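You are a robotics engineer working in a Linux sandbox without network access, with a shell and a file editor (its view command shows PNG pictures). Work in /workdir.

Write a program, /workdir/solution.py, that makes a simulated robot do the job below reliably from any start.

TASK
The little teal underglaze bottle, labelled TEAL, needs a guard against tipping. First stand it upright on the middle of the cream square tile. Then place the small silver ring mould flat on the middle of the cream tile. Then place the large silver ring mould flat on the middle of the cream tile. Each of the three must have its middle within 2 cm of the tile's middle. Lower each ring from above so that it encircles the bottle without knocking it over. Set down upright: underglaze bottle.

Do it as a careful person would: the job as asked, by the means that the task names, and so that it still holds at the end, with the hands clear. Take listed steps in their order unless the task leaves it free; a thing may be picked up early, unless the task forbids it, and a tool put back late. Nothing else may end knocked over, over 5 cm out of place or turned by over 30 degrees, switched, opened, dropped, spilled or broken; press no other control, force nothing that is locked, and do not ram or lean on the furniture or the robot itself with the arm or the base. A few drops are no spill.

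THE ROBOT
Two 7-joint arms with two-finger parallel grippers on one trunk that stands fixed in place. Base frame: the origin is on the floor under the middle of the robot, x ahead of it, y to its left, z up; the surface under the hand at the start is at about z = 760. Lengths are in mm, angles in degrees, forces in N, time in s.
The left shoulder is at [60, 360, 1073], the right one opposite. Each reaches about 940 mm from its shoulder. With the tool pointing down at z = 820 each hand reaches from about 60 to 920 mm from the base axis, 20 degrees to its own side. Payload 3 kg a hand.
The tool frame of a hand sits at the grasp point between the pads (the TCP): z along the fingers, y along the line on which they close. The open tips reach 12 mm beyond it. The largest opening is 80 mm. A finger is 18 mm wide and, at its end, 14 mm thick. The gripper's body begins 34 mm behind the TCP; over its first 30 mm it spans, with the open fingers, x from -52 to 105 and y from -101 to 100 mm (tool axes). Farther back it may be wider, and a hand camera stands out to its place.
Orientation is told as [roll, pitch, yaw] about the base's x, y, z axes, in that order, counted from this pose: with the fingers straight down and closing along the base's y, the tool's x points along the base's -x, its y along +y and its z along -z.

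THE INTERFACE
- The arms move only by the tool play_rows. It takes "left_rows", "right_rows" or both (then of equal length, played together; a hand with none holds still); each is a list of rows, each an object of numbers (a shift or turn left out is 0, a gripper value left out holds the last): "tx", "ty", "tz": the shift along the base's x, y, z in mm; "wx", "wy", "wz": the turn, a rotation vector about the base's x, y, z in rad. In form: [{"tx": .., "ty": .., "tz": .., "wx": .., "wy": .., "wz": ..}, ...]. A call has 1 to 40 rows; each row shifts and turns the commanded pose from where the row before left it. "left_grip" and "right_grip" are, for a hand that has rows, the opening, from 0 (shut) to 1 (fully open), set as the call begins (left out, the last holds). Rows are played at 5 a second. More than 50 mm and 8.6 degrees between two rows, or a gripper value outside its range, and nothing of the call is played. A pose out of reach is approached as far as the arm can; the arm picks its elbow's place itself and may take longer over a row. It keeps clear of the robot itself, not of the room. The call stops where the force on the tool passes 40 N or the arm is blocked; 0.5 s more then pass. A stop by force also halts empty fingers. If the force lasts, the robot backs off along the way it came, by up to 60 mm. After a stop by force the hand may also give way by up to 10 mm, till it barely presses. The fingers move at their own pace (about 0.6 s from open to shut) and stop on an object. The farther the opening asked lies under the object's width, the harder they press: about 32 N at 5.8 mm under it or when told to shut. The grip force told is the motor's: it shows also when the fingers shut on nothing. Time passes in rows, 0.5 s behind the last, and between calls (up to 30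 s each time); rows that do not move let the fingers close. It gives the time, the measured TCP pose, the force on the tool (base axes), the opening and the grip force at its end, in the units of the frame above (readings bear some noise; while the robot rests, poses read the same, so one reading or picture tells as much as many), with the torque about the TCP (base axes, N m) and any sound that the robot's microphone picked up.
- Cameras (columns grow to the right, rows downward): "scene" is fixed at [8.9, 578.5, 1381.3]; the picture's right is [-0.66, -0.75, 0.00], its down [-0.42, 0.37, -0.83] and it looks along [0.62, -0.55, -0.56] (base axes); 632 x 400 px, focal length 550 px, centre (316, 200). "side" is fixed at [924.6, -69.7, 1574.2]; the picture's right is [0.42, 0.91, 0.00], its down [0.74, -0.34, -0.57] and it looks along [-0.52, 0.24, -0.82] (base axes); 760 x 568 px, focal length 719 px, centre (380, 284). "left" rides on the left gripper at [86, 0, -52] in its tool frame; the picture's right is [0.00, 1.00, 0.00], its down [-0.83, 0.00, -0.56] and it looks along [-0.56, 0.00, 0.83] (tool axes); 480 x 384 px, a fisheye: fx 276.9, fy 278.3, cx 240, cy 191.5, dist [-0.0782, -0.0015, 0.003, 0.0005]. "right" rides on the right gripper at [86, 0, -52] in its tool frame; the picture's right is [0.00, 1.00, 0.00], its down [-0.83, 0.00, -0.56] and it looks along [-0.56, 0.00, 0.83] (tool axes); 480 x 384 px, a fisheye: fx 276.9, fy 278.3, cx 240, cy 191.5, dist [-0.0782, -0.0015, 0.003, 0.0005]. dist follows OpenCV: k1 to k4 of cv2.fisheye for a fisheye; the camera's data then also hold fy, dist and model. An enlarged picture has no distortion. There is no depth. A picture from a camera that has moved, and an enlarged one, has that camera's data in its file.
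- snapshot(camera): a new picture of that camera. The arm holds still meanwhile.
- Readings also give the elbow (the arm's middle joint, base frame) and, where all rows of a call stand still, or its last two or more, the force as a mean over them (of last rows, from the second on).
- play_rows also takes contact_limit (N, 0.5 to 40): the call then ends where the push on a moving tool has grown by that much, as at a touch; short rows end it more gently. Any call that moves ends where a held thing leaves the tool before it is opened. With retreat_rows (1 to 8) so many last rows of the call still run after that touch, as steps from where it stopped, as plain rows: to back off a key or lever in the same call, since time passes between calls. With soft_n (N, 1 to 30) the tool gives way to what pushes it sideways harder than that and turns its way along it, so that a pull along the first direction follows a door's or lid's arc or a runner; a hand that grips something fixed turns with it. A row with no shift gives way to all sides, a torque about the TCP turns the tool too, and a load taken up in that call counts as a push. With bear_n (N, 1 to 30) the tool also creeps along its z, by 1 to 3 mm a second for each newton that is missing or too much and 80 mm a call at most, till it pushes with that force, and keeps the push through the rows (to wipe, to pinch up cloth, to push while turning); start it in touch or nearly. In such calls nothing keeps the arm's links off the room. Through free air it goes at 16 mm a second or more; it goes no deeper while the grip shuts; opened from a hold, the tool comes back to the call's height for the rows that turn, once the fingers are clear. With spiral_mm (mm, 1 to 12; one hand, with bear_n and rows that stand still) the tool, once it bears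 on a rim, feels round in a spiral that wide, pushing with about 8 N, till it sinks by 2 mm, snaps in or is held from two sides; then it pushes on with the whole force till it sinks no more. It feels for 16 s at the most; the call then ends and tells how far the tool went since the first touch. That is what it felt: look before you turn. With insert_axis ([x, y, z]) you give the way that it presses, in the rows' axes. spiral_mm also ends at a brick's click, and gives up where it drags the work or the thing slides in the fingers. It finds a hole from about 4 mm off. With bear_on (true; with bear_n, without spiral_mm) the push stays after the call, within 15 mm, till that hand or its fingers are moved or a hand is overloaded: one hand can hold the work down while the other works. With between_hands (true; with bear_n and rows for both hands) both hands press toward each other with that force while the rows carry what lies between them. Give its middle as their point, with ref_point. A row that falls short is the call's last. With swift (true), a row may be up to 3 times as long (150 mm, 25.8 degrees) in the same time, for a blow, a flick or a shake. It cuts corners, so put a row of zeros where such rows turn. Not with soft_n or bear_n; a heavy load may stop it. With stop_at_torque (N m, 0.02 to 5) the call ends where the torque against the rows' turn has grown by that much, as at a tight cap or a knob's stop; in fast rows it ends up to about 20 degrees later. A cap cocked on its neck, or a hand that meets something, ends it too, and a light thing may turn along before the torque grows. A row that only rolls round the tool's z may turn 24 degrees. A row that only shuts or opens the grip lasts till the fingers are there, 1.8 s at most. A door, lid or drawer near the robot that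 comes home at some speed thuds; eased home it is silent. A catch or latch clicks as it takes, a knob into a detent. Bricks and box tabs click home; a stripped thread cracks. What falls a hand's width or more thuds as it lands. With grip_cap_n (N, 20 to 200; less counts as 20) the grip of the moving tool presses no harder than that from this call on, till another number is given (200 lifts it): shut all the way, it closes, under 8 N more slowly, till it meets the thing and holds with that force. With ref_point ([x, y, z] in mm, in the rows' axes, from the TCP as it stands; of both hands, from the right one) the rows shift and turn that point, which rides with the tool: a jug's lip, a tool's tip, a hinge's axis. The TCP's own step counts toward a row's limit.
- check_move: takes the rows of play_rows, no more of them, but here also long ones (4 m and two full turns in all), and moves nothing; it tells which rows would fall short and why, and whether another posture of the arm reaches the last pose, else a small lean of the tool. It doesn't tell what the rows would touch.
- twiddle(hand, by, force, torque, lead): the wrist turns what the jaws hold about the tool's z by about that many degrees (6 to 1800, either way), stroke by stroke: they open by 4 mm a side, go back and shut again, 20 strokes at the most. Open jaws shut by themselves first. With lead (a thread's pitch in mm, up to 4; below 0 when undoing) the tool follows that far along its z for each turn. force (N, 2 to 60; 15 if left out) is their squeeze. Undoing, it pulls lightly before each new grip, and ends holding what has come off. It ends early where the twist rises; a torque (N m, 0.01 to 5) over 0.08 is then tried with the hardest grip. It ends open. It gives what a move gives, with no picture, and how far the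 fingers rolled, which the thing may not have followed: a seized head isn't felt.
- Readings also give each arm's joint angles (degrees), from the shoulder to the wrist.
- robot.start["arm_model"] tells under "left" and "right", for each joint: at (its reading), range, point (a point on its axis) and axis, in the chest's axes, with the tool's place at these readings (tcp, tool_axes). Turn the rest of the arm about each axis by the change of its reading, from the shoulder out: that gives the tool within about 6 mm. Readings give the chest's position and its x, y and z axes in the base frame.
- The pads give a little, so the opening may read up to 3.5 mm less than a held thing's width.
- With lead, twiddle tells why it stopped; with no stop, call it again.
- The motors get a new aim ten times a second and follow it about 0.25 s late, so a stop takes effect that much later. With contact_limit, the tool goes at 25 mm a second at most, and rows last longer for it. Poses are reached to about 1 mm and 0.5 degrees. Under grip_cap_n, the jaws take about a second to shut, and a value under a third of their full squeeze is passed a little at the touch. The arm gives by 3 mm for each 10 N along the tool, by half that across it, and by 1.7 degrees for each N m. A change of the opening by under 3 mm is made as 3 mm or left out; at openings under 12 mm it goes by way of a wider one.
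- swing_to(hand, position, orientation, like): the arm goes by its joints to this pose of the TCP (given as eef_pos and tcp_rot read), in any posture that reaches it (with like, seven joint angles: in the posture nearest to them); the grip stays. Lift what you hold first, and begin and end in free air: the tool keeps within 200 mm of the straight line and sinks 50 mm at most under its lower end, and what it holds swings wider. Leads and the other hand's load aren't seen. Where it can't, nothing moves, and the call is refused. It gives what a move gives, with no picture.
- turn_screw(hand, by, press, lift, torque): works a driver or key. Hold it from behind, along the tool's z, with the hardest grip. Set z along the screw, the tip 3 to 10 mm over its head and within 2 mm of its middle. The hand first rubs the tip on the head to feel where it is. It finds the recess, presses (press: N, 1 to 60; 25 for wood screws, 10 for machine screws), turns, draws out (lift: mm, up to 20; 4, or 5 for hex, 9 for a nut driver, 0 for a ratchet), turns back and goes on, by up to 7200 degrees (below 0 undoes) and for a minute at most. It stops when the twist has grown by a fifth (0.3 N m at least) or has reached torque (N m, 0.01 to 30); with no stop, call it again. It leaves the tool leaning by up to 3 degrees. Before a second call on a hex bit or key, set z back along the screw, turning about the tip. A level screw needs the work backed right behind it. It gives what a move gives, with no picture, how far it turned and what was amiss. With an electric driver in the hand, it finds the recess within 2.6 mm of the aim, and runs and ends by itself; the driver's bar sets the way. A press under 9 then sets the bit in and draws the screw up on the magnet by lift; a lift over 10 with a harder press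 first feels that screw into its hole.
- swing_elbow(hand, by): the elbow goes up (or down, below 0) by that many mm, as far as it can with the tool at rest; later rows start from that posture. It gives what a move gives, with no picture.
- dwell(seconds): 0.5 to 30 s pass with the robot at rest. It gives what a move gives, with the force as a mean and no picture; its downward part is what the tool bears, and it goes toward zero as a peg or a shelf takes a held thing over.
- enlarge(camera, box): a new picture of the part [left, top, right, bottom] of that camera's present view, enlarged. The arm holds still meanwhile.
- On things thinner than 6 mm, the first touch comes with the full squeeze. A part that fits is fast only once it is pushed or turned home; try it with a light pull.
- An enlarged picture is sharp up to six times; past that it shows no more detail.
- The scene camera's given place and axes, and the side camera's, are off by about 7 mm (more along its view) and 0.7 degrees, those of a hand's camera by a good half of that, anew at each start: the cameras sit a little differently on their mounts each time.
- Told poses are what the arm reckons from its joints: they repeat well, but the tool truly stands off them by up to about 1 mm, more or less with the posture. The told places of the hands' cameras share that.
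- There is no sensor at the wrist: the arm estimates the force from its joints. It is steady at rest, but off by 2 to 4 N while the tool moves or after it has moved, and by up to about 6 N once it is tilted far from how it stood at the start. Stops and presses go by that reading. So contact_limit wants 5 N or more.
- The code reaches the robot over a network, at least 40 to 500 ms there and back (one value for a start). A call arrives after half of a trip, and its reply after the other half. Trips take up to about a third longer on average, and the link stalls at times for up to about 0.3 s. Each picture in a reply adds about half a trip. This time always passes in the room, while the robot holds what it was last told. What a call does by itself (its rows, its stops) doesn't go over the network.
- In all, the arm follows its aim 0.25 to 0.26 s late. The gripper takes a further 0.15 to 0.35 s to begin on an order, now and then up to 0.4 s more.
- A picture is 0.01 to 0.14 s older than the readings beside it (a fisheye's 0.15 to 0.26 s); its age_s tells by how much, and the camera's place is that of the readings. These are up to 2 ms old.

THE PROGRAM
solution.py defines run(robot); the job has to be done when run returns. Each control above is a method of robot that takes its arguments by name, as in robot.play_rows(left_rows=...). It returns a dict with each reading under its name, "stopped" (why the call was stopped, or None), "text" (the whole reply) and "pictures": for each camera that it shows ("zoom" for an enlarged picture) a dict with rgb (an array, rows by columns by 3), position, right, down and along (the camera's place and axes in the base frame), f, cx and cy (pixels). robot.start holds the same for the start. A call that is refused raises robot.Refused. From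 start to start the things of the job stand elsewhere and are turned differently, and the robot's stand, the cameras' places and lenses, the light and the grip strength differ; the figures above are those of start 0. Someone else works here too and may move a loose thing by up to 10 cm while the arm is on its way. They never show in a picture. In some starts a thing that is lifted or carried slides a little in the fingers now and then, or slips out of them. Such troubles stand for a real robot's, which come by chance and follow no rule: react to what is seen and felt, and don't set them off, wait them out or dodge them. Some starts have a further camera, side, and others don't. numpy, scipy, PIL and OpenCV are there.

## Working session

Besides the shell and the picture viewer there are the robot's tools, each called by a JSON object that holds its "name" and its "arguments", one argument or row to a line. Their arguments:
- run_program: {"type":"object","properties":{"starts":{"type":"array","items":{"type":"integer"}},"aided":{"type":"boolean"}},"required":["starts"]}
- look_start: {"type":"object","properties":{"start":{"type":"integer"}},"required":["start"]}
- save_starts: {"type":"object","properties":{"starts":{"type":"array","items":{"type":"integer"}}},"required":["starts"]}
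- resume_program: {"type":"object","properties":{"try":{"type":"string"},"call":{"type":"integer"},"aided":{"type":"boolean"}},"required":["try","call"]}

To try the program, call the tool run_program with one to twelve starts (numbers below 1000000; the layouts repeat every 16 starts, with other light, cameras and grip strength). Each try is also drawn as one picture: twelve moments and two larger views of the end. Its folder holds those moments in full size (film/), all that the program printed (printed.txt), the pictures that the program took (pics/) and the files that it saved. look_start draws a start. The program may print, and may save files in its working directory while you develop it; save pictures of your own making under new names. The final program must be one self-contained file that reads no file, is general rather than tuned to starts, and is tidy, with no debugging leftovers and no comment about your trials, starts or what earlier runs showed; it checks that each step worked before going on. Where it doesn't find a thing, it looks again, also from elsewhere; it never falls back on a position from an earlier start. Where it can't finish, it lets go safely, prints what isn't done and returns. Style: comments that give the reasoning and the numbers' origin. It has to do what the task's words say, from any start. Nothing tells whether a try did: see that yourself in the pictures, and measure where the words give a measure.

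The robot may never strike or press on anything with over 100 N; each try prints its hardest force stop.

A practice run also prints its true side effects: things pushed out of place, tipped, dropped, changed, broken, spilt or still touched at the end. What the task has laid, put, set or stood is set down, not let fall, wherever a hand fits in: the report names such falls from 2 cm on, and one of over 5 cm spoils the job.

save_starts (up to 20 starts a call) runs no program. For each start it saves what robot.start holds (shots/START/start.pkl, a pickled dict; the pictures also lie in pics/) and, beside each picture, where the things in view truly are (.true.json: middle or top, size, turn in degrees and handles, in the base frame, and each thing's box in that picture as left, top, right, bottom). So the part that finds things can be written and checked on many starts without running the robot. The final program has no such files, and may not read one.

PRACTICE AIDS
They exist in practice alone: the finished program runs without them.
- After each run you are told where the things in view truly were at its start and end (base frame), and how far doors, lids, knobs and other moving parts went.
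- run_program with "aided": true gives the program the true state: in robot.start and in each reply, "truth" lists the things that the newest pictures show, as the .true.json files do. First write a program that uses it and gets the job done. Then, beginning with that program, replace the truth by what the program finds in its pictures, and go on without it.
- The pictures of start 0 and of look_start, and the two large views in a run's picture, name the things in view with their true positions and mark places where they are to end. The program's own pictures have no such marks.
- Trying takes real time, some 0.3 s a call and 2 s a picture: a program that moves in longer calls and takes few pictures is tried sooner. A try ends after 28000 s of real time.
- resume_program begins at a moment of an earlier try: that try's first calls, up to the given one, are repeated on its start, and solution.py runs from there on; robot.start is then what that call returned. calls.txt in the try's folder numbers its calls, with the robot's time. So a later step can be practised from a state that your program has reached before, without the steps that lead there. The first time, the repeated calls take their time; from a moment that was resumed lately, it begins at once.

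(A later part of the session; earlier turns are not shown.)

```bash
cd /workdir && ls -la . src runs && cat src/00_head.py && cat src/10_vision.py
```

```text
.:
total 88
drwxr-xr-x  8 agent agent 4096 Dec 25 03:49 .
drwxr-xr-x 22 root  root  4096 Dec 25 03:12 ..
-rw-r--r--  1 agent agent 9285 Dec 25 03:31 aided.py
-rw-r--r--  1 agent agent 2913 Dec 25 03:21 base.py
-rw-r--r--  1 agent agent 1868 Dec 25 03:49 ev.py
-rw-r--r--  1 agent agent  630 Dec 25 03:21 exp.py
-rw-r--r--  1 agent agent 2316 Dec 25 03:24 kin.py
-rw-r--r--  1 agent agent 1379 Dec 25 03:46 padcal.py
drwxr-xr-x  2 agent agent 4096 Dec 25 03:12 pics
drwxr-xr-x 15 agent agent 4096 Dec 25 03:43 runs
-rw-r--r--  1 agent agent  321 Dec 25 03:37 short.py
drwxr-xr-x 18 agent agent 4096 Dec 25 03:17 shots
-rw-r--r--  1 agent agent 8503 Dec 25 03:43 solution.py
drwxr-xr-x  2 agent agent 4096 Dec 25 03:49 src
drwxr-xr-x  3 agent agent 4096 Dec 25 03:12 start0
-rw-r--r--  1 agent agent  641 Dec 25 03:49 t1.py
-rw-r--r--  1 agent agent 1347 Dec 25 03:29 util.py
drwxr-xr-x  2 agent agent 4096 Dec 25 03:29 viz

runs:
total 60
drwxr-xr-x 15 agent agent 4096 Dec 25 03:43 .
drwxr-xr-x  8 agent agent 4096 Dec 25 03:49 ..
drwxr-xr-x  4 agent agent 4096 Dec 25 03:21 002_start0
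drwxr-xr-x  4 agent agent 4096 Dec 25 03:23 003_start0
drwxr-xr-x  4 agent agent 4096 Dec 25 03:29 004_start0
drwxr-xr-x  4 agent agent 4096 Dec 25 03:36 005_start1
drwxr-xr-x  4 agent agent 4096 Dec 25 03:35 005_start2
drwxr-xr-x  4 agent agent 4096 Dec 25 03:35 005_start3
drwxr-xr-x  4 agent agent 4096 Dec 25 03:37 005_start4
drwxr-xr-x  4 agent agent 4096 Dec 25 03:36 005_start5
drwxr-xr-x  4 agent agent 4096 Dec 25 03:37 005_start6
drwxr-xr-x  4 agent agent 4096 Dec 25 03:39 006_start3
drwxr-xr-x  4 agent agent 4096 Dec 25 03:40 007_start3
drwxr-xr-x  4 agent agent 4096 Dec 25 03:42 008_start3
drwxr-xr-x  4 agent agent 4096 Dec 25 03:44 009_start6

src:
total 28
drwxr-xr-x 2 agent agent  4096 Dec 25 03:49 .
drwxr-xr-x 8 agent agent  4096 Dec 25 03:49 ..
-rw-r--r-- 1 agent agent  1368 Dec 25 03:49 00_head.py
-rw-r--r-- 1 agent agent 14438 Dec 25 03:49 10_vision.py
"""Stand the teal bottle on the cream tile, then lower both ring moulds round it.

The bottle is 79 mm tall, but the palm lies only 46 mm behind the finger tips: a
hand that points down would meet the cap before a ring is down. So the hand
leans by 55 degrees with its camera uppermost. The palm then passes beside the
cap, and the camera looks straight down on whatever lies between the fingers.

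The program works in rounds: look, do the first step that is still open, look
again. A thing that was moved, slid or slipped out is just another open step.

Lengths are in mm and angles in degrees, in the base frame unless said otherwise.
"""

from dataclasses import dataclass
from functools import cached_property

import cv2
import numpy as np
from scipy import ndimage
from scipy.spatial.transform import Rotation

# ------------------------------------------------------------------ the things

BOTTLE, SMALL, LARGE, TILE = "teal bottle", "small ring", "large ring", "tile"
TABLE_Z = 760.0
UP = np.array([0.0, 0.0, 1.0])

# Measured sizes. The tile's "radius" is half its side.
RADIUS = {BOTTLE: 17.5, SMALL: 25.0, LARGE: 35.0, TILE: 45.0}
HEIGHT = {BOTTLE: 79.0, SMALL: 32.0, LARGE: 32.0, TILE: 9.0}
RING_WALL = 2.0
CAP_RADIUS, CAP_FOOT = 15.0, 59.0
BAND = (38.0, 54.0)  # heights of the plain teal band between label and shoulder
TILE_Z = TABLE_Z + HEIGHT[TILE]


def unit(v):
    return v / np.linalg.norm(v, axis=-1, keepdims=True)


def flat(angle):
    """The level unit vector, or vectors, at this bearing."""
    a = np.radians(angle)
    return np.stack([np.cos(a), np.sin(a), 0 * a], -1)


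def bearing(v):
    return float(np.degrees(np.arctan2(v[1], v[0])))


def apart(a, b):
    """Level distance between two points."""
    return float(np.hypot(a[0] - b[0], a[1] - b[1]))


@dataclass
class Thing:
    """A thing's pose: the middle of its foot, and its axes (the third points to its top)."""

    kind: str
    foot: np.ndarray
    axes: np.ndarray
    score: float = 0.0

    def at(self, height):
        return self.foot + height * self.axes[:, 2]

    @property
    def middle(self):
        return self.at(HEIGHT[self.kind] / 2)

    @property
    def tilt(self):
        return float(np.degrees(np.arccos(np.clip(self.axes[2, 2], -1, 1))))

    def moved(self, shift, turn):
        """The same thing shifted, and turned about its middle by a rotation matrix."""
        return Thing(self.kind, self.middle + shift + turn @ (self.foot - self.middle),
                     turn @ self.axes, self.score)


def standing(kind, place, z, yaw=0.0):
    return Thing(kind, np.array([place[0], place[1], z], float),
                 np.column_stack([flat(yaw), flat(yaw + 90), UP]))


# -------------------------------------------------------------------- pictures

def ramp(x, low, high):
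    return np.clip((x - low) / (high - low), 0, 1)


def sample(image, pixels):
    """The image at these pixels (an array of rows of column, row pairs); 0 outside it."""
    return cv2.remap(image, np.ascontiguousarray(pixels, np.float32), None, cv2.INTER_LINEAR)


def edge_field(rgb, blur=1.1):
    """Edges as (cos, sin) of twice their direction, about 1 long on an edge's crest.

    Polished metal is now brighter, now darker than what lies beside it, so only
    an edge's direction counts. Grain has no one direction and averages out.
    """
    smooth = cv2.GaussianBlur(np.log(rgb + 0.15), (0, 0), blur)
    gx, gy = (cv2.Sobel(smooth, cv2.CV_32F, *d, scale=1 / 8) for d in ((1, 0), (0, 1)))
    xx, yy, xy = (gx * gx).mean(2), (gy * gy).mean(2), (gx * gy).mean(2)
    size = np.sqrt(xx + yy) + 1e-6
    floor = 0.002 + 1.5 * min(np.median(size), 0.005)
    weight = 1 / (size * (cv2.dilate(size, np.ones((3, 3))) + floor))
    return np.dstack([(xx - yy) * weight, 2 * xy * weight]).astype(np.float32)


class View:
    """A picture with its camera. `mount` is a hand camera's measured shift and roll."""

    def __init__(self, picture, mount=None):
        self.picture = picture
        self.axes = np.array([picture[k] for k in ("right", "down", "along")], float)
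        self.position = np.array(picture["position"], float)
        if mount is not None:
            shift, roll = mount
            self.position = self.position + shift @ self.axes
            self.axes = roll @ self.axes
        self.focal = np.array([picture["f"], picture.get("fy", picture["f"])])
        self.centre = np.array([picture["cx"], picture["cy"]])
        self.size = np.array(picture["rgb"].shape[1::-1])

    def project(self, points):
        c = (points - self.position) @ self.axes.T
        if self.picture.get("model") == "fisheye":
            r = np.hypot(c[..., 0], c[..., 1]) + 1e-9
            t = np.arctan2(r, c[..., 2])
            scale = t * np.polyval([*self.picture["dist"][::-1], 1], t * t) / r
        else:
            scale = 1 / np.maximum(c[..., 2], 1.0)
        return self.centre + self.focal * c[..., :2] * scale[..., None]

    def shows(self, points):
        pixels = self.project(points)
        inside = np.all((pixels > 2) & (pixels < self.size - 3), -1)
        if self.picture.get("model") == "fisheye":  # its corners are black
            inside &= np.linalg.norm(pixels - self.centre, axis=-1) < 0.55 * self.size[0]
        return inside

    @cached_property
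    def rgb(self):
        """Colours over the white bench's, which takes out exposure and colour cast."""
        rgb = self.picture["rgb"].astype(np.float32)
        level = rgb.min(2)
        low, high = np.percentile(level, [70, 92])
        return rgb / np.maximum(np.median(rgb[(level >= low) & (level <= high)], 0), 30)

    @cached_property
    def edges(self):
        return edge_field(self.rgb)

    @cached_property
    def tints(self):
        """For each kind of thing, how well each pixel has its colour, from 0 to 1."""
        r, g, b = cv2.split(cv2.GaussianBlur(self.rgb, (0, 0), 0.8) + 0.02)
        light = (r + g + b) / 3
        # Teal has little red, and blue close to green: that leaves out green and navy.
        teal = (ramp(1 - r / g, 0.15, 0.35) * ramp(b / g, 0.62, 0.72)
                * ramp(b / g, 1.2, 1.08) * ramp(g, 0.1, 0.2))
        # Cream has 5 to 25 % less blue than the bench; wood lacks far more.
        warm = ((r + g) / 2 - b) / light
        cream = ramp(warm, 0.025, 0.06) * ramp(warm, 0.42, 0.32) * ramp(light, 0.45, 0.6)
        # Steel is grey, and darker than the bench.
        colour = (np.maximum(np.maximum(r, g), b) - np.minimum(np.minimum(r, g), b)) / light
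        steel = ramp(light, 0.95, 0.8) * ramp(colour, 0.45, 0.25)
        return {BOTTLE: teal, TILE: cream, SMALL: steel, LARGE: steel}


def level_grid(low, high, z, step):
    """Points of a level plane from corner low to corner high, indexed [x, y]."""
    x, y = np.meshgrid(np.arange(low[0], high[0], step), np.arange(low[1], high[1], step),
                       indexing="ij")
    return np.dstack([x, y, np.full_like(x, z, dtype=float)])


# ---------------------------------------------------------- fitting the things

def circle(radius, height, count=48):
    """Points of a circle round a thing's axis, and the tangents there."""
    angles = np.arange(count) * 360 / count
    return radius * flat(angles) + height * UP, flat(angles + 90)


def sides(radius, heights, eye):
    """The two lines along which a cylinder's side ends, seen from the eye."""
    distance = np.hypot(eye[0], eye[1])
    if distance < 1.3 * radius:
        return np.empty((0, 3)), np.empty((0, 3))
    half = np.degrees(np.arccos(radius / distance))
    points = np.array([radius * flat(bearing(eye) + s * half) + h * UP
                       for s in (-1, 1) for h in heights])
    return points, np.tile(UP, (len(points), 1))


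def passes(points, eye, radius, height):
    """Whether the line of sight to each point runs through this disc round the axis."""
    part = (height - points[:, 2]) / (eye[2] - points[:, 2] + 1e-9)
    crossing = points + part[:, None] * (eye - points)
    return (part > 0) & (part < 1) & (np.hypot(crossing[:, 0], crossing[:, 1]) < radius)


def facing(points, eye):
    return np.sum(points[:, :2] * (eye - points)[:, :2], 1) > 0


def kept(edge, keep):
    return edge[0][keep], edge[1][keep]


def ring_looks(kind, eye):
    radius, height = RADIUS[kind], HEIGHT[kind]
    bore = radius - RING_WALL
    near, far = (height, 0.0) if eye[2] > height / 2 else (0.0, height)
    far_in, far_out = circle(bore, far), circle(radius, far)
    edges = [circle(radius, near), circle(bore, near),
             kept(far_in, passes(far_in[0], eye, bore, near)),
             kept(far_out, facing(far_out[0], eye)),
             sides(radius, np.linspace(4, height - 4, 4), eye)]
    inner, outer = circle(bore, height / 2)[0], circle(radius, height / 2)[0]
    wall = np.vstack([inner[passes(inner, eye, bore, near)], outer[facing(outer, eye)]])
    return edges, wall, np.empty((0, 3))


def bottle_looks(kind, eye):
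    radius, height = RADIUS[kind], HEIGHT[kind]

    def in_sight(points):
        return ~passes(points, eye, CAP_RADIUS + 0.5, height)

    cap_foot, foot = circle(CAP_RADIUS, CAP_FOOT), circle(radius - 0.5, 1.0)
    shoulder = circle(radius, BAND[1])
    body = sides(radius, np.linspace(4, BAND[1], 10), eye)
    edges = [circle(CAP_RADIUS, height), kept(cap_foot, facing(cap_foot[0], eye)),
             kept(foot, facing(foot[0], eye)), kept(body, in_sight(body[0])),
             kept(shoulder, ~facing(shoulder[0], eye) & in_sight(shoulder[0])
                  & ~passes(shoulder[0], eye, CAP_RADIUS, CAP_FOOT + 8)),
             sides(CAP_RADIUS, np.linspace(CAP_FOOT + 3, height - 2, 4), eye)]
    band = np.vstack([circle(radius - 0.5, h, 24)[0] for h in np.linspace(*BAND, 3)])
    cap = circle(CAP_RADIUS, CAP_FOOT + 3, 24)[0]
    beside = sides(radius + 3, np.linspace(4, BAND[1], 6), eye)[0]
    return edges, band[facing(band, eye)], np.vstack([cap[facing(cap, eye)], beside])


def tile_looks(kind, eye):
    half, top = RADIUS[kind], HEIGHT[kind] * UP
    out = np.repeat(flat(np.arange(4) * 90.0), 16, 0)
    along = np.cross(UP, out)
    rim = half * out + np.tile(np.linspace(-half + 4, half - 4, 16), 4)[:, None] * along + top
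    return [(rim, along)], rim - 5 * out, rim + 8 * out


# Each gives, in the thing's own frame and as seen from the eye: its edges, points
# that have its colour, and points that must not have it.
LOOKS = {BOTTLE: bottle_looks, SMALL: ring_looks, LARGE: ring_looks, TILE: tile_looks}


class Outline:
    """How a thing should look in a view, and how well nearby poses match the view."""

    def __init__(self, view, thing, bottle=None):
        self.view, self.thing = view, thing
        eye = (view.position - thing.foot) @ thing.axes
        edges, inside, outside = LOOKS[thing.kind](thing.kind, eye)
        points, tangents = (np.vstack(part) @ thing.axes.T for part in zip(*edges))
        points = points + thing.foot
        seen = view.shows(points)
        if bottle is not None:  # a standing bottle hides what lies behind it
            for height in np.linspace(8, HEIGHT[BOTTLE], 8):
                seen &= ~passes(points - bottle.foot, view.position - bottle.foot,
                                RADIUS[BOTTLE], height)
        self.share = seen.mean()
        self.points = points[seen]
        along = unit(view.project(self.points + tangents[seen]) - view.project(self.points))
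        self.direction = np.column_stack([along[:, 1] ** 2 - along[:, 0] ** 2,
                                          -2 * along[:, 0] * along[:, 1]])
        self.inside, self.outside = (p @ thing.axes.T + thing.foot for p in (inside, outside))

    def match(self, shifts, turns, edges):
        """For each shift and turn: the match of the edges and of the colour, 1 at best."""
        def under(image, points):
            middle = self.thing.middle
            moved = (points - middle) @ turns.transpose(0, 2, 1) + (middle + shifts)[:, None]
            return sample(image, self.view.project(moved))

        tint = self.view.tints[self.thing.kind]
        colour = np.zeros(len(shifts))
        for points, sign in ((self.inside, 1), (self.outside, -1)):
            if len(points):
                colour += sign * under(tint, points).mean(1)
        return (under(edges, self.points) * self.direction).sum(2).mean(1), colour


def fit(view, thing, shift, turn=(0, 0, 0), bottle=None):
    """The pose near `thing` that matches the view best, with its score and colour match.

    `shift` and `turn` tell how far off the pose may be along and about each base axis.
    Random tries close in on the best: first on blurred edges, which draw from afar.
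    """
    random = np.random.default_rng(0)
    colour_weight = {BOTTLE: 0.5, TILE: 0.3}.get(thing.kind, 0.0)
    spread = np.array([*shift, *turn], float)
    for blur, share in ((2.5, 1.0), (0.0, 0.3)):
        outline = Outline(view, thing, bottle)
        if outline.share < 0.4:
            return Thing(thing.kind, thing.foot, thing.axes, 0.0), 0.0
        edges = 2 * cv2.GaussianBlur(view.edges, (0, 0), blur) if blur else view.edges
        best, root = np.zeros(6), np.diag(spread * share)
        for _ in range(9):
            tries = np.vstack([best, best + random.normal(size=(200, 6)) @ root])
            turns = Rotation.from_rotvec(tries[:, 3:], degrees=True).as_matrix()
            edge, colour = outline.match(tries[:, :3], turns, edges)
            order = np.argsort(-(edge + colour_weight * colour))[:24]
            steps = tries[order] - best
            root = np.linalg.qr(np.vstack([0.55 * root, 0.17 * steps]), mode="r")
            best = tries[order[0]]
        first = order[0]
        thing = thing.moved(best[:3], turns[first])
    thing.score = float(edge[first])
    return thing, float(colour[first])


def peaks(score, count, least):
    """Grid indices of the highest local maxima."""
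    top = np.argwhere((score == ndimage.maximum_filter(score, 13)) & (score > least))
    return [tuple(i) for i in sorted(top, key=lambda i: -score[tuple(i)])[:count]]


def guesses(view, kind, low, high, step=1.5):
    """Rough poses of a thing that may stand between these corners.

    The view is laid onto the level of the thing's top, where a rim is a true circle
    and the tile a true square.
    """
    radius = RADIUS[kind]
    level = np.mean(BAND) if kind == BOTTLE else HEIGHT[kind]
    margin = 1.5 * radius + 10
    grid = level_grid(np.subtract(low, margin), np.add(high, margin), TABLE_Z + level, step)
    pixels = view.project(grid)
    tint = sample(view.tints[kind], pixels)
    within = np.all((grid[..., :2] > low) & (grid[..., :2] < high), -1)
    x, y = np.mgrid[-48:49, -48:49] * step
    if kind == BOTTLE:
        score = cv2.GaussianBlur(tint, (0, 0), 12 / step)
        return [standing(kind, grid[i], TABLE_Z) for i in peaks(score * within, 3, 0.08)]
    if kind == TILE:
        yaws, scores = np.arange(0, 90, 10), []
        for yaw in yaws:
            c, s, _ = flat(yaw)
            far = np.maximum(abs(c * x + s * y), abs(c * y - s * x))
            inner, outer = abs(far - radius + 8) < 7, abs(far - radius - 8) < 7
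            scores.append(cv2.filter2D(tint, -1, inner / inner.sum() - outer / outer.sum()))
        return [standing(kind, grid[i], TABLE_Z, yaws[np.argmax([s[i] for s in scores])])
                for i in peaks(np.max(scores, 0) * within, 3, 0.25)]
    edges = edge_field(sample(view.rgb, pixels), 0.8)
    rim = np.exp(-0.5 * ((np.hypot(x, y) - radius + RING_WALL) / 1.5) ** 2)
    twice = 2 * np.arctan2(x, y)
    score = sum(cv2.filter2D(edges[..., i], -1, rim * part / rim.sum())
                for i, part in enumerate((np.cos(twice), np.sin(twice))))
    return [standing(kind, grid[i], TABLE_Z) for i in peaks(score * within, 4, 0.12)]
```

```bash
cd /workdir && cat util.py ev.py t1.py padcal.py && cat aided.py
```

```text
import pickle, json, glob, numpy as np, cv2, os
def load(s):
    return pickle.load(open(f'/workdir/shots/{s}/start.pkl','rb'))
def truth(s):
    T={}
    for f in glob.glob(f'/workdir/shots/{s}/pics/*.true.json'):
        for t in json.load(open(f))['things']:
            T.setdefault(t['name'],t)
    return T
def montage(files, out, cols=3, size=None):
    ims=[cv2.imread(f) if isinstance(f,str) else f for f in files]
    h=max(i.shape[0] for i in ims); w=max(i.shape[1] for i in ims)
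    if size: 
        ims=[cv2.resize(i,None,fx=min(size[0]/i.shape[1],size[1]/i.shape[0]),fy=min(size[0]/i.shape[1],size[1]/i.shape[0]),interpolation=cv2.INTER_AREA) for i in ims]; w,h=size
    rows=(len(ims)+cols-1)//cols
    M=np.zeros((rows*h,cols*w,3),np.uint8)
    for k,i in enumerate(ims):
        i=i[:h,:w]; M[k//cols*h:k//cols*h+i.shape[0],k%cols*w:k%cols*w+i.shape[1]]=i
    cv2.imwrite(out,M)
def pic(path):
    p=json.load(open(path[:-4]+'.json'))
    for k in ('position','right','down','along','dist'):
        if k in p: p[k]=np.array(p[k])
    p['rgb']=cv2.imread(path)[:,:,::-1].copy(); return p
def log(run): return pickle.load(open(glob.glob(f'/workdir/runs/{run}*/log.pkl')[0],'rb'))
def lab(e,extra=''):
    im=e['pic']['rgb'][:,:,::-1].copy(); cv2.putText(im,e['tag']+' '+e['hand'][0]+' '+extra,(4,18),0,0.6,(255,0,0),2); return im
from util import *
import time
exec(open('src/00_head.py').read()+open('src/10_vision.py').read())
KEY=dict(b=BOTTLE,s=SMALL,l=LARGE,t=TILE)
np.set_printoptions(precision=2,suppress=True,linewidth=200)
def true_thing(k,t):
    c=t['centre']; return standing(KEY[k],c,t['foot_top_z'][0],t['yaw'])
def draw(view,things):
    im=view.picture['rgb'][:,:,::-1].copy()
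    for t in things:
        for u in view.project(Outline(view,t).points): cv2.circle(im,(int(u[0]*16+8),int(u[1]*16+8)),10,(0,0,255),-1,cv2.LINE_AA,4)
    return im
def pad_mount(e,PAD=(2.7,40.3,86.8)):
    p=e['pic']; v=cv2.GaussianBlur(p['rgb'].max(2).astype(np.float32),(0,0),1); b=[]
    for s in (-1,1):
        c=np.array([s*45,41.5,91.]); u=np.array([p['cx'],p['cy']])+p['f']*c[:2]/c[2]; r=int(p['f']*.22)
        x0,y0=max(0,int(u[0])-r),max(0,int(u[1])-r); w=v[y0:int(u[1])+r,x0:int(u[0])+r]
        if w.size==0: return
        lo,hi=np.percentile(w,[10,65]); m=(w<lo+.4*(hi-lo)).astype(np.uint8)
        m=cv2.morphologyEx(cv2.morphologyEx(m,cv2.MORPH_CLOSE,np.ones((5,5))),cv2.MORPH_OPEN,np.ones((5,5)))
        n,l,st,ce=cv2.connectedComponentsWithStats(m); i=1+np.argmax(st[1:,4])
        b.append([(ce[i][0]+x0-p['cx'])/p['f'],(ce[i][1]+y0-p['cy'])/p['f'],st[i,3]/p['f']])
        if st[i,0]+x0==0: return
    b=np.array(b); d=(e['read'][e['hand']+'_gripper_width']+2*PAD[0])/np.linalg.norm(b[1,:2]-b[0,:2])
    if (abs(b[:,2]*d-23)>1.2).any(): return
    roll=Rotation.from_euler('z',np.arctan2(*(b[1,:2]-b[0,:2])[::-1])).as_matrix()
    return np.array([0,PAD[1],PAD[2]])-roll.T@(np.r_[b[:,:2].mean(0),1]*d),roll
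def old_runs():
    for r in ['004']+[f'005_start{s}' for s in range(1,7)]:
        L=log(r); M={}
        for e in L:
            if e['tag'].endswith('hover') and e['hand'] not in M:
                m=pad_mount(e)
                if m: M[e['hand']]=m
        yield r,L,M
from ev import *
import sys
for wall in (1.5,2.0,2.5):
  RING_WALL=wall; 
  import ev; ev.RING_WALL=wall
  sc=[]
  for r,L,M in old_runs():
    for e in L:
        if e['tag'] in('s_farz','l_farz','s_hover','l_hover','b_farz') and e['hand'] in M:
            k=e['tag'][0]; v=View(e['pic'],M[e['hand']]); T=true_thing(k,e['truth'][k]); t0=time.time()
            f,c=fit(v,T.moved(np.array([2,-2,0]),np.eye(3)),(3,3,3),(3,3,0))
            if wall==2: print(r[-1],e['hand'][0],e['tag'],(f.middle-T.middle).round(1),round(f.tilt,1),round(f.score,2),round(c,2),round(time.time()-t0,2))
            sc.append(f.score)
  print(wall,np.mean(sc))
from util import *
from base import project, R0, Rot
def blobs(e):
    p=e['pic']; C=np.array([p['right'],p['down'],p['along']])
    v=p['rgb'].max(2).astype(np.float32)
    v=cv2.GaussianBlur(v,(0,0),1)
    out=[]
    for s in (-1,1):
        c=np.array([s*45,41.5,91.]); u=np.array([p['cx'],p['cy']])+p['f']*c[:2]/c[2]; r=int(p['f']*.2)
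        x0,y0=max(0,int(u[0])-r),max(0,int(u[1])-r); w=v[y0:int(u[1])+r,x0:int(u[0])+r]
        lo,hi=np.percentile(w,[10,65]); m=(w<lo+.4*(hi-lo)).astype(np.uint8)
        m=cv2.morphologyEx(m,cv2.MORPH_CLOSE,np.ones((5,5)))
        m=cv2.morphologyEx(m,cv2.MORPH_OPEN,np.ones((5,5)))
        n,l,st,ce=cv2.connectedComponentsWithStats(m); i=1+np.argmax(st[1:,4])
        out.append([(ce[i][0]+x0-p['cx'])/p['f'],(ce[i][1]+y0-p['cy'])/p['f'],st[i,4]/p['f']**2,st[i,2]/p['f'],st[i,3]/p['f'],st[i,0]+x0,st[i,0]+x0+st[i,2]])
    return np.array(out)
np.set_printoptions(precision=3,suppress=True,linewidth=200)
for r in ['004']+[f'005_start{s}' for s in range(1,7)]:
    for e in log(r):
        if e['tag'].endswith('hover'):
            b=blobs(e); sep=np.linalg.norm(b[1,:2]-b[0,:2]); d=90/sep
            print(r[-1],e['hand'][0],e['tag'],np.array([b[:,0].mean()*d,b[:,1].mean()*d,d,np.degrees(np.arctan2(*(b[1,:2]-b[0,:2])[::-1]))]),(b[:,2]*d*d).round(),(b[:,3:5].ravel()*d).round(1),b[0,5],b[1,6],e['read'][e['hand']+'_gripper_width'])
import numpy as np, cv2, pickle
from scipy.spatial.transform import Rotation as Rot
R0 = np.diag([-1., 1., -1.])
TH = 55.
def tool_axes(psi, th):
    p, t = np.radians(psi), np.radians(th)
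    x = np.array([np.cos(t)*np.cos(p), np.cos(t)*np.sin(p), np.sin(t)])
    z = np.array([np.sin(t)*np.cos(p), np.sin(t)*np.sin(p), -np.cos(t)])
    return np.column_stack([x, np.cross(z, x), z])
def project(p, X):
    X = np.asarray(X, float) - p['position']
    c = np.stack([X@p['right'], X@p['down'], X@p['along']], -1)
    if p.get('model') == 'fisheye':
        r = np.hypot(c[..., 0], c[..., 1]) + 1e-9; t = np.arctan2(r, c[..., 2]); k = p['dist']; t2 = t*t
        s = t*(1+t2*(k[0]+t2*(k[1]+t2*(k[2]+t2*k[3]))))/r
    else:
        s = 1/c[..., 2]
    return np.stack([p['cx']+p['f']*s*c[..., 0], p['cy']+p.get('fy', p['f'])*s*c[..., 1]], -1)
LOG = []
NAMES = dict(b='underglaze bottle', t='bisque tile', s='small ring mould', l='large ring mould')
TRUE = {}
def note(rep):
    for t in rep.get('truth', []):
        for k, n in NAMES.items():
            if t['name'] == n: TRUE[k] = t
class Arm:
    def __init__(s, robot, name):
        s.r, s.n = robot, name; s.sg = 1 if name == 'left' else -1
        s.last = robot.start
        s.psi = 180.*s.sg; s.th = 0.
        s.pos = np.array(robot.start[name+'_eef_pos'])
        s.R = s.meas()[1]
    def meas(s):
        return np.array(s.last[s.n+'_eef_pos']), Rot.from_euler('xyz', s.last[s.n+'_tcp_rot'], degrees=True).as_matrix() @ R0
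    def az(s, p): return np.degrees(np.arctan2(p[1]-360*s.sg, p[0]-60))
    def rad(s, p): return np.hypot(p[1]-360*s.sg, p[0]-60)
    def say(s, what):
        L = s.last
        print(f"{L['clock']:6.1f}", s.n[0], what, 'err', np.round(s.meas()[0]-s.pos, 1), np.round(np.degrees(Rot.from_matrix(s.meas()[1]@s.R.T).as_rotvec()), 1), 'F', L[s.n+'_ft_force'], 'w', L[s.n+'_gripper_width'], L[s.n+'_grip_force'], 'q', np.round(L[s.n+'_joint angles']).astype(int), L['stopped'] or '', [l for l in L['text'].split('\n') if 'sound' in l or 'heard' in l])
    def go(s, pos, psi=None, th=None, grip=None, step=30., **kw):
        psi = s.psi if psi is None else psi; th = s.th if th is None else th
        pos = np.array(pos, float)
        n = int(max(1, np.ceil(np.linalg.norm(pos-s.pos)/step), np.ceil(np.hypot(psi-s.psi, th-s.th)/5)))
        rows = []; pp, Rp = s.pos, s.R
        for i in range(1, n+1):
            a = i/n; a = a if 'contact_limit' in kw else (1-np.cos(np.pi*a))/2
            p = s.pos+(pos-s.pos)*a; R = tool_axes(s.psi+(psi-s.psi)*a, s.th+(th-s.th)*a)
            rows.append(dict(zip(('tx','ty','tz','wx','wy','wz'), map(float, np.r_[p-pp, Rot.from_matrix(R@Rp.T).as_rotvec()])))); pp, Rp = p, R
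        if grip is not None: kw[s.n+'_grip'] = grip
        for i in range(0, len(rows), 40):
            s.last = s.r.play_rows(**{s.n+'_rows': rows[i:i+40]}, **kw)
            if s.last['stopped']: break
        s.psi, s.th, s.pos, s.R = psi, th, pos, Rp
        s.say(f'go {np.round(pos,1)} {psi:.0f}')
        if s.last['stopped']: s.pos, s.R = s.meas()
        return s.last
    def swing(s, pos, psi, th, like):
        R = tool_axes(psi, th)
        s.last = s.r.swing_to(hand=s.n, position=list(map(float, pos)), orientation=list(map(float, Rot.from_matrix(R@R0.T).as_euler('xyz', degrees=True))), like=like)
        s.psi, s.th, s.pos, s.R = psi, th, np.array(pos, float), R
        s.say('swing')
    def grip(s, g, n=1, **kw):
        s.last = s.r.play_rows(**{s.n+'_rows': [{}]*n, s.n+'_grip': g}, **kw); s.say(f'grip {g:.2f}')
        return s.last
    def snap(s, tag, cam=None):
        r = s.r.snapshot(camera=cam or s.n); return s.keep(tag, r, r['pictures'][cam or s.n])
    def keep(s, tag, r, p):
        note(r)
        LOG.append(dict(tag=tag, hand=s.n, pic=p, read={k: v for k, v in s.last.items() if k not in ('pictures', 'truth', 'text')}, truth=dict(TRUE)))
        print('      ', tag, {k: (t['centre'], t['tilt']) for k, t in TRUE.items()})
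        return p
    def zoom(s, tag, X, rad):
        pos, R = s.meas()
        cam = dict(s.r.start['pictures'][s.n], position=pos+R@[86, 0, -52], right=R@[0, 1, 0], down=R@[-.827, 0, -.562], along=R@[-.562, 0, .827])
        u = project(cam, X); h = 277*rad/np.linalg.norm(X-cam['position'])
        box = [max(0, u[0]-h), max(0, u[1]-h), min(480, u[0]+h), min(384, u[1]+h)]
        r = s.r.enlarge(camera=s.n, box=[float(b) for b in box]); return s.keep(tag, r, r['pictures']['zoom'])
    def ready(s):
        s.go([s.pos[0], s.pos[1], max(s.pos[2], 950)])
        if s.fam == 1: s.go([480, 220*s.sg, 1080], 10*s.sg, 40, grip=1.)
        else:
            s.go([520, 260*s.sg, 1050], -55*s.sg, TH, grip=1.); s.home()
    def home(s):
        s.swing([480, 220*s.sg, 1080], 10*s.sg, 40, [20, -20, 0, 150, -60, 30, -100]); s.fam = 1
def hand_points(w):
    P = []
    for y in (-1, 1):
        for z, t in ((12, 14), (0, 16), (-15, 22), (-30, 26)):
            P += [(x, y*(w/2+k), z) for x in (-9, 9) for k in (0, t)]
    for z, x in ((-34, 20), (-55, 24), (-80, 29), (-105, 32)):
        P += [(sx*x, y, z) for sx in (-1, 1) for y in np.linspace(-102, 102, 11)]
    P += [(-52, y, z) for y in (-18, 0, 18) for z in (-46, -66, -86)]
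    P += [(x, y, z) for x, z in ((105, -50), (80, -34)) for y in (-18, 18)]
    for z, r in ((-110, 90), (-130, 90), (-150, 90), (-180, 60), (-210, 60), (-240, 60), (-265, 60)):
        P += [(r*np.cos(a), r*np.sin(a), z) for a in np.radians(np.arange(0, 360, 15))]
    return np.array(P, float)
def clearance(pos, psi, skip):
    P = pos+hand_points(80)@tool_axes(psi, TH).T; c = 60
    for k, r, h in (('b', 18, 79), ('s', 25, 32), ('l', 35, 32), ('t', 60, 9)):
        if k in skip: continue
        top = TRUE[k]['foot_top_z'][1]+8; m = P[:, 2] < top
        if m.any(): c = min(c, np.linalg.norm(P[m, :2]-xy(k), axis=1).min()-r)
    return c
def best(A, fam, p, z, skip):
    return max((min(clearance(np.r_[p, z], A.az(p)+fam*d*A.sg, skip), 35)-abs(d-40)*.2, A.az(p)+fam*d*A.sg) for d in range(25, 71, 5))
def xy(k): return np.array(TRUE[k]['centre'][:2])
def back(psi): return -np.array([np.cos(np.radians(psi)), np.sin(np.radians(psi))])
def transfer(A, k, fam):
    h = 45 if k == 'b' else 27; u0 = 5
    if fam != A.fam:
        A.swing([520, 260*A.sg, 1050], -55*A.sg, TH, [20, -20, 0, 150, 90, 35, 60]); A.fam = fam
    for _ in range(3):
        p = xy(k); c, psi = best(A, fam, p, 760+h, k); print('clear', c)
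        A.go([*(p+back(psi)*60), 920], psi, TH); A.snap(k+'_far'); A.zoom(k+'_farz', np.r_[xy(k), 790], 80)
        if np.linalg.norm(xy(k)-p) > 3: print('MOVED far'); continue
        A.go([*(p+back(psi)*u0), 760+h+45]); A.zoom(k+'_hover', np.r_[xy(k), 792], 70)
        if np.linalg.norm(xy(k)-p) < 3: break
        print('MOVED hover')
    A.go([*(p+back(psi)*u0), 760+h], step=6, contact_limit=8)
    A.grip(0.)
    up = 45 if k == 'b' else 105
    A.go(A.pos+[0, 0, up], step=15); A.zoom(k+'_lift', A.pos, 55)
    if A.last[A.n+'_gripper_width'] < 20: print('LOST'); A.grip(1.); return False
    g = xy('t' if k == 'b' else 'b'); c, psi = best(A, fam, g, 769+h, {'b': 'bt', 's': 'bts', 'l': 'btsl'}[k]); print('clear', c)
    A.go([*(g+back(psi)*85), A.pos[2]], psi); A.snap(k+'_near'); A.zoom(k+'_nearz', np.r_[g, 790], 80)
    if A.last[A.n+'_gripper_width'] < 20: print('LOST'); A.grip(1.); return False
    if np.linalg.norm(g-xy('t' if k == 'b' else 'b')) > 3: print('MOVED goal')
    g = xy('t' if k == 'b' else 'b')
    off = xy(k)-A.meas()[0][:2]; print('in hand', A.meas()[1].T@(TRUE[k]['centre']-A.meas()[0]), TRUE[k]['tilt'])
    A.go([*(g-off), A.pos[2]]); A.zoom(k+'_over', A.pos, 55)
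    if A.last[A.n+'_gripper_width'] < 20: print('LOST'); A.grip(1.); return False
    A.go([*(g-off), 769+h-3], step=5, contact_limit=5)
    A.zoom(k+'_down', A.pos, 55)
    A.grip(1.)
    A.go(A.pos+np.r_[back(psi)*15, 45], step=10)
    A.go([*(g+back(psi)*60), 920]); A.zoom(k+'_check', np.r_[g, 790], 90)
    return True
def run(robot):
    note(robot.start)
    arms = [Arm(robot, 'left'), Arm(robot, 'right')]
    try:
        for A in arms: A.home()
        for A in arms:
            A.snap('survey'); A.zoom('surveyz', np.array([660, 170*A.sg, 760]), 340); A.zoom('pads', A.meas()[0], 62)
        A.snap('scene', 'scene')
        for k in 'bsl':
          for _ in range(3):
            skip = {'b': 'bt', 's': 'bts', 'l': 'btsl'}[k]; h = 45 if k == 'b' else 27
            far = lambda a: max(a.rad(xy(k)), a.rad(xy('t')))
            sc, i, fam = max((min(best(a, f, xy(k), 760+h, k)[0], best(a, f, xy('t'), 769+h, skip)[0])+3*f-max(0, far(a)-780)*.4, i, f) for i, a in enumerate(arms) for f in (1, -1))
            A = arms[i]; print('plan', k, A.n, fam, sc, far(A))
            if far(A) > 860: print('too far'); return
            ok = transfer(A, k, fam); A.ready(); A.snap('survey')
            if TRUE[k]['tilt'] % 180 > 10 and TRUE[k]['tilt'] < 170: print('TIPPED'); return
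            if ok: break
    finally:
        pickle.dump(LOG, open('log.pkl', 'wb'))
        print('END', {k: (t['centre'], t['tilt']) for k, t in TRUE.items()})
_print = print
_f = open('full.txt', 'w')
def print(*a):
    t = ' '.join(map(str, a)); _f.write(t+'\n'); _f.flush()
    if t.split()[0] in ('END', 'LOST', 'MOVED', 'TIPPED', 'too'): _print(t)
```

```bash
cd /workdir && cat kin.py && cat solution.py | sed -n '/^def run/,$p' && python3 t1.py && nproc && free -g
```

```text
from util import *
from base import *
from scipy.optimize import least_squares
def rod(a,t):
    K=np.array([[0,-a[2],a[1]],[a[2],0,-a[0]],[-a[1],a[0],0]]); return np.eye(3)+np.sin(t)*K+(1-np.cos(t))*K@K
class Kin:
    def __init__(s,st,n):
        m=st['arm_model'][n]; s.at=np.array(m['at']); s.rng=np.array(m['range']); s.P=np.array(m['point'])+st['chest position']; s.A=np.array(m['axis']); s.A/=np.linalg.norm(s.A,axis=1)[:,None]
        s.t=np.array(m['tcp'])+st['chest position']; s.R=np.array(m['tool_axes']).T
    def fk(s,q):
        R=np.eye(3);t=np.zeros(3);P=[];A=[]
        for i in range(7):
            p=R@s.P[i]+t;a=R@s.A[i];P.append(p);A.append(a)
            Q=rod(a,np.radians(q[i]-s.at[i]));R=Q@R;t=Q@(t-p)+p
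        return R@s.t+t,R@s.R,np.array(P),np.array(A)
    def ik(s,pos,R,q0,it=60):
        q=np.array(q0,float); q0=q.copy()
        for k in range(it):
            p,Rq,P,A=s.fk(q)
            e=np.r_[(pos-p)/300,Rot.from_matrix(R@Rq.T).as_rotvec()]
            J=np.vstack([np.cross(A,p-P).T/300,A.T])
            Ji=J.T@np.linalg.inv(J@J.T+1e-3*np.eye(6))
            lim=np.clip(s.rng[:,0]+20-q,0,None)-np.clip(q-s.rng[:,1]+20,0,None)
            nul=np.radians(0.1*(q0-q)*np.array([0,0,1,0,0,0,0])+0.3*lim)*(k<it-10)
            dq=np.degrees(Ji@e+(np.eye(7)-Ji@J)@nul)
            dq*=min(1,15/(np.abs(dq).max()+1e-9))
            q=np.clip(q+dq,s.rng[:,0]+3,s.rng[:,1]-3)
        return q,np.linalg.norm(e)*300,P
if __name__=='__main__':
    st=load(0);K=Kin(st,'right')
    print(K.fk([-14.4, 38.2, 26.5, 124.1, -156.3, 39.0, -28.6]))
    for pos in [(506,-151),(560,-390),(650,-100),(810,-170),(650,70),(700,120),(650,170),(560,200),(604,319),(835,149)]:
        al=np.degrees(np.arctan2(pos[1]+360,pos[0]-60)); print(pos,'az',round(al),'r',round(np.hypot(pos[1]+360,pos[0]-60)))
        for fam,ds,seed in (('A',(-90,-70,-50,-30,-10,10),[0,40,0,110,-120,40,-50]),('B',(-10,10,30,50,70,90),[0,40,0,110,120,40,50]),('C',(-20,0,20),[0,40,0,90,0,-10,-180])):
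            out=[]
            for d in ds:
                seed[0]=al
                q,e,P=K.ik(np.array([*pos,787.]),tool_axes(al+d,55),seed)
                out.append(f"{d}:"+('x' if e>1 else f"{q[2]:.0f},{q[3]:.0f},{q[4]:.0f},{q[5]:.0f},{q[6]:.0f} z{P[4][2]-760:.0f}"))
            print('  ',fam,' | '.join(out))
def run(robot):
    A = Arm(robot, 'right'); A.psi, A.th = -10., 40.
    print(robot.start['left_joint angles'], robot.start['left_elbow'], robot.start['right_joint angles'], robot.start['right_elbow'])
    r = A.go([512.4,-347.8,920], -43, 55); print([l for l in r['text'].split('\n') if not l.startswith(('left_','right_','chest'))], [k for k in r if '_' not in k])
    A.pos, A.R = A.meas(); A.psi, A.th = -10., 40.
    r = A.go([490,-300,1080]); print([l for l in r['text'].split('\n') if not l.startswith(('left_','right_','chest'))])
1.5 0.7054547304908025
4 l b_farz [-0.  -0.2  6.6] 6.4 0.61 0.98 0.06
4 r s_farz [-2.8 -0.7  8.6] 1.9 0.82 0.96 0.07
4 r s_hover [-2.6 -1.9  7.4] 4.3 0.62 0.98 0.07
4 l l_farz [-2.1 -1.9  8.5] 0.9 0.79 0.98 0.07
4 l l_hover [-1.1 -1.6  5.5] 0.6 0.77 1.0 0.07
1 r b_farz [-1.   0.1  1.1] 3.8 0.62 1.0 0.06
1 r s_farz [-4.6  1.1  9.5] 1.7 0.81 1.0 0.07
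1 r s_hover [-3.1  3.4 10.3] 6.9 0.61 0.96 0.07
1 l l_farz [-2.9  2.6  7.4] 1.2 0.78 0.97 0.07
1 l l_hover [-0.6  1.3  5.9] 0.1 0.77 0.98 0.07
2 l b_farz [ 0.5 -0.5  8.4] 7.4 0.6 0.98 0.06
2 r s_farz [-2.4  1.3  9.2] 1.5 0.81 0.97 0.07
2 r s_hover [-0.7  0.3  7.7] 0.3 0.8 0.91 0.06
2 l l_farz [-2.3 -2.1  8.9] 0.2 0.8 0.97 0.07
2 l l_hover [-0.8 -1.4  6.3] 0.3 0.73 1.0 0.07
3 r b_farz [-0.1 -2.5 -3.9] 1.1 0.66 0.91 0.07
3 r s_farz [-3.5 -0.4  9.7] 2.0 0.8 1.0 0.07
3 r s_hover [-2.9  0.9 10.1] 5.1 0.62 0.96 0.06
3 l l_farz [-3.2 -3.4  8.4] 0.1 0.81 0.94 0.07
3 l l_hover [-1.4 -2.5  6.2] 0.4 0.8 1.0 0.06
5 r b_farz [-2.  -0.8  8.6] 7.4 0.67 0.96 0.06
5 r s_farz [-1.6 -4.4  9.8] 1.5 0.8 1.0 0.07
5 r s_hover [-1.5 -2.5  8.2] 0.5 0.77 1.0 0.06
5 l l_farz [-4.1 -1.8  8.7] 0.2 0.75 0.96 0.07
5 l l_hover [-2.4 -1.2  6.2] 0.4 0.71 1.0 0.06
2.0 0.733308791032067
2.5 0.6394973937180138
2
               total        used        free      shared  buff/cache   available
Mem:               3           0           3           0           0           3
Swap:              0           0           0
```

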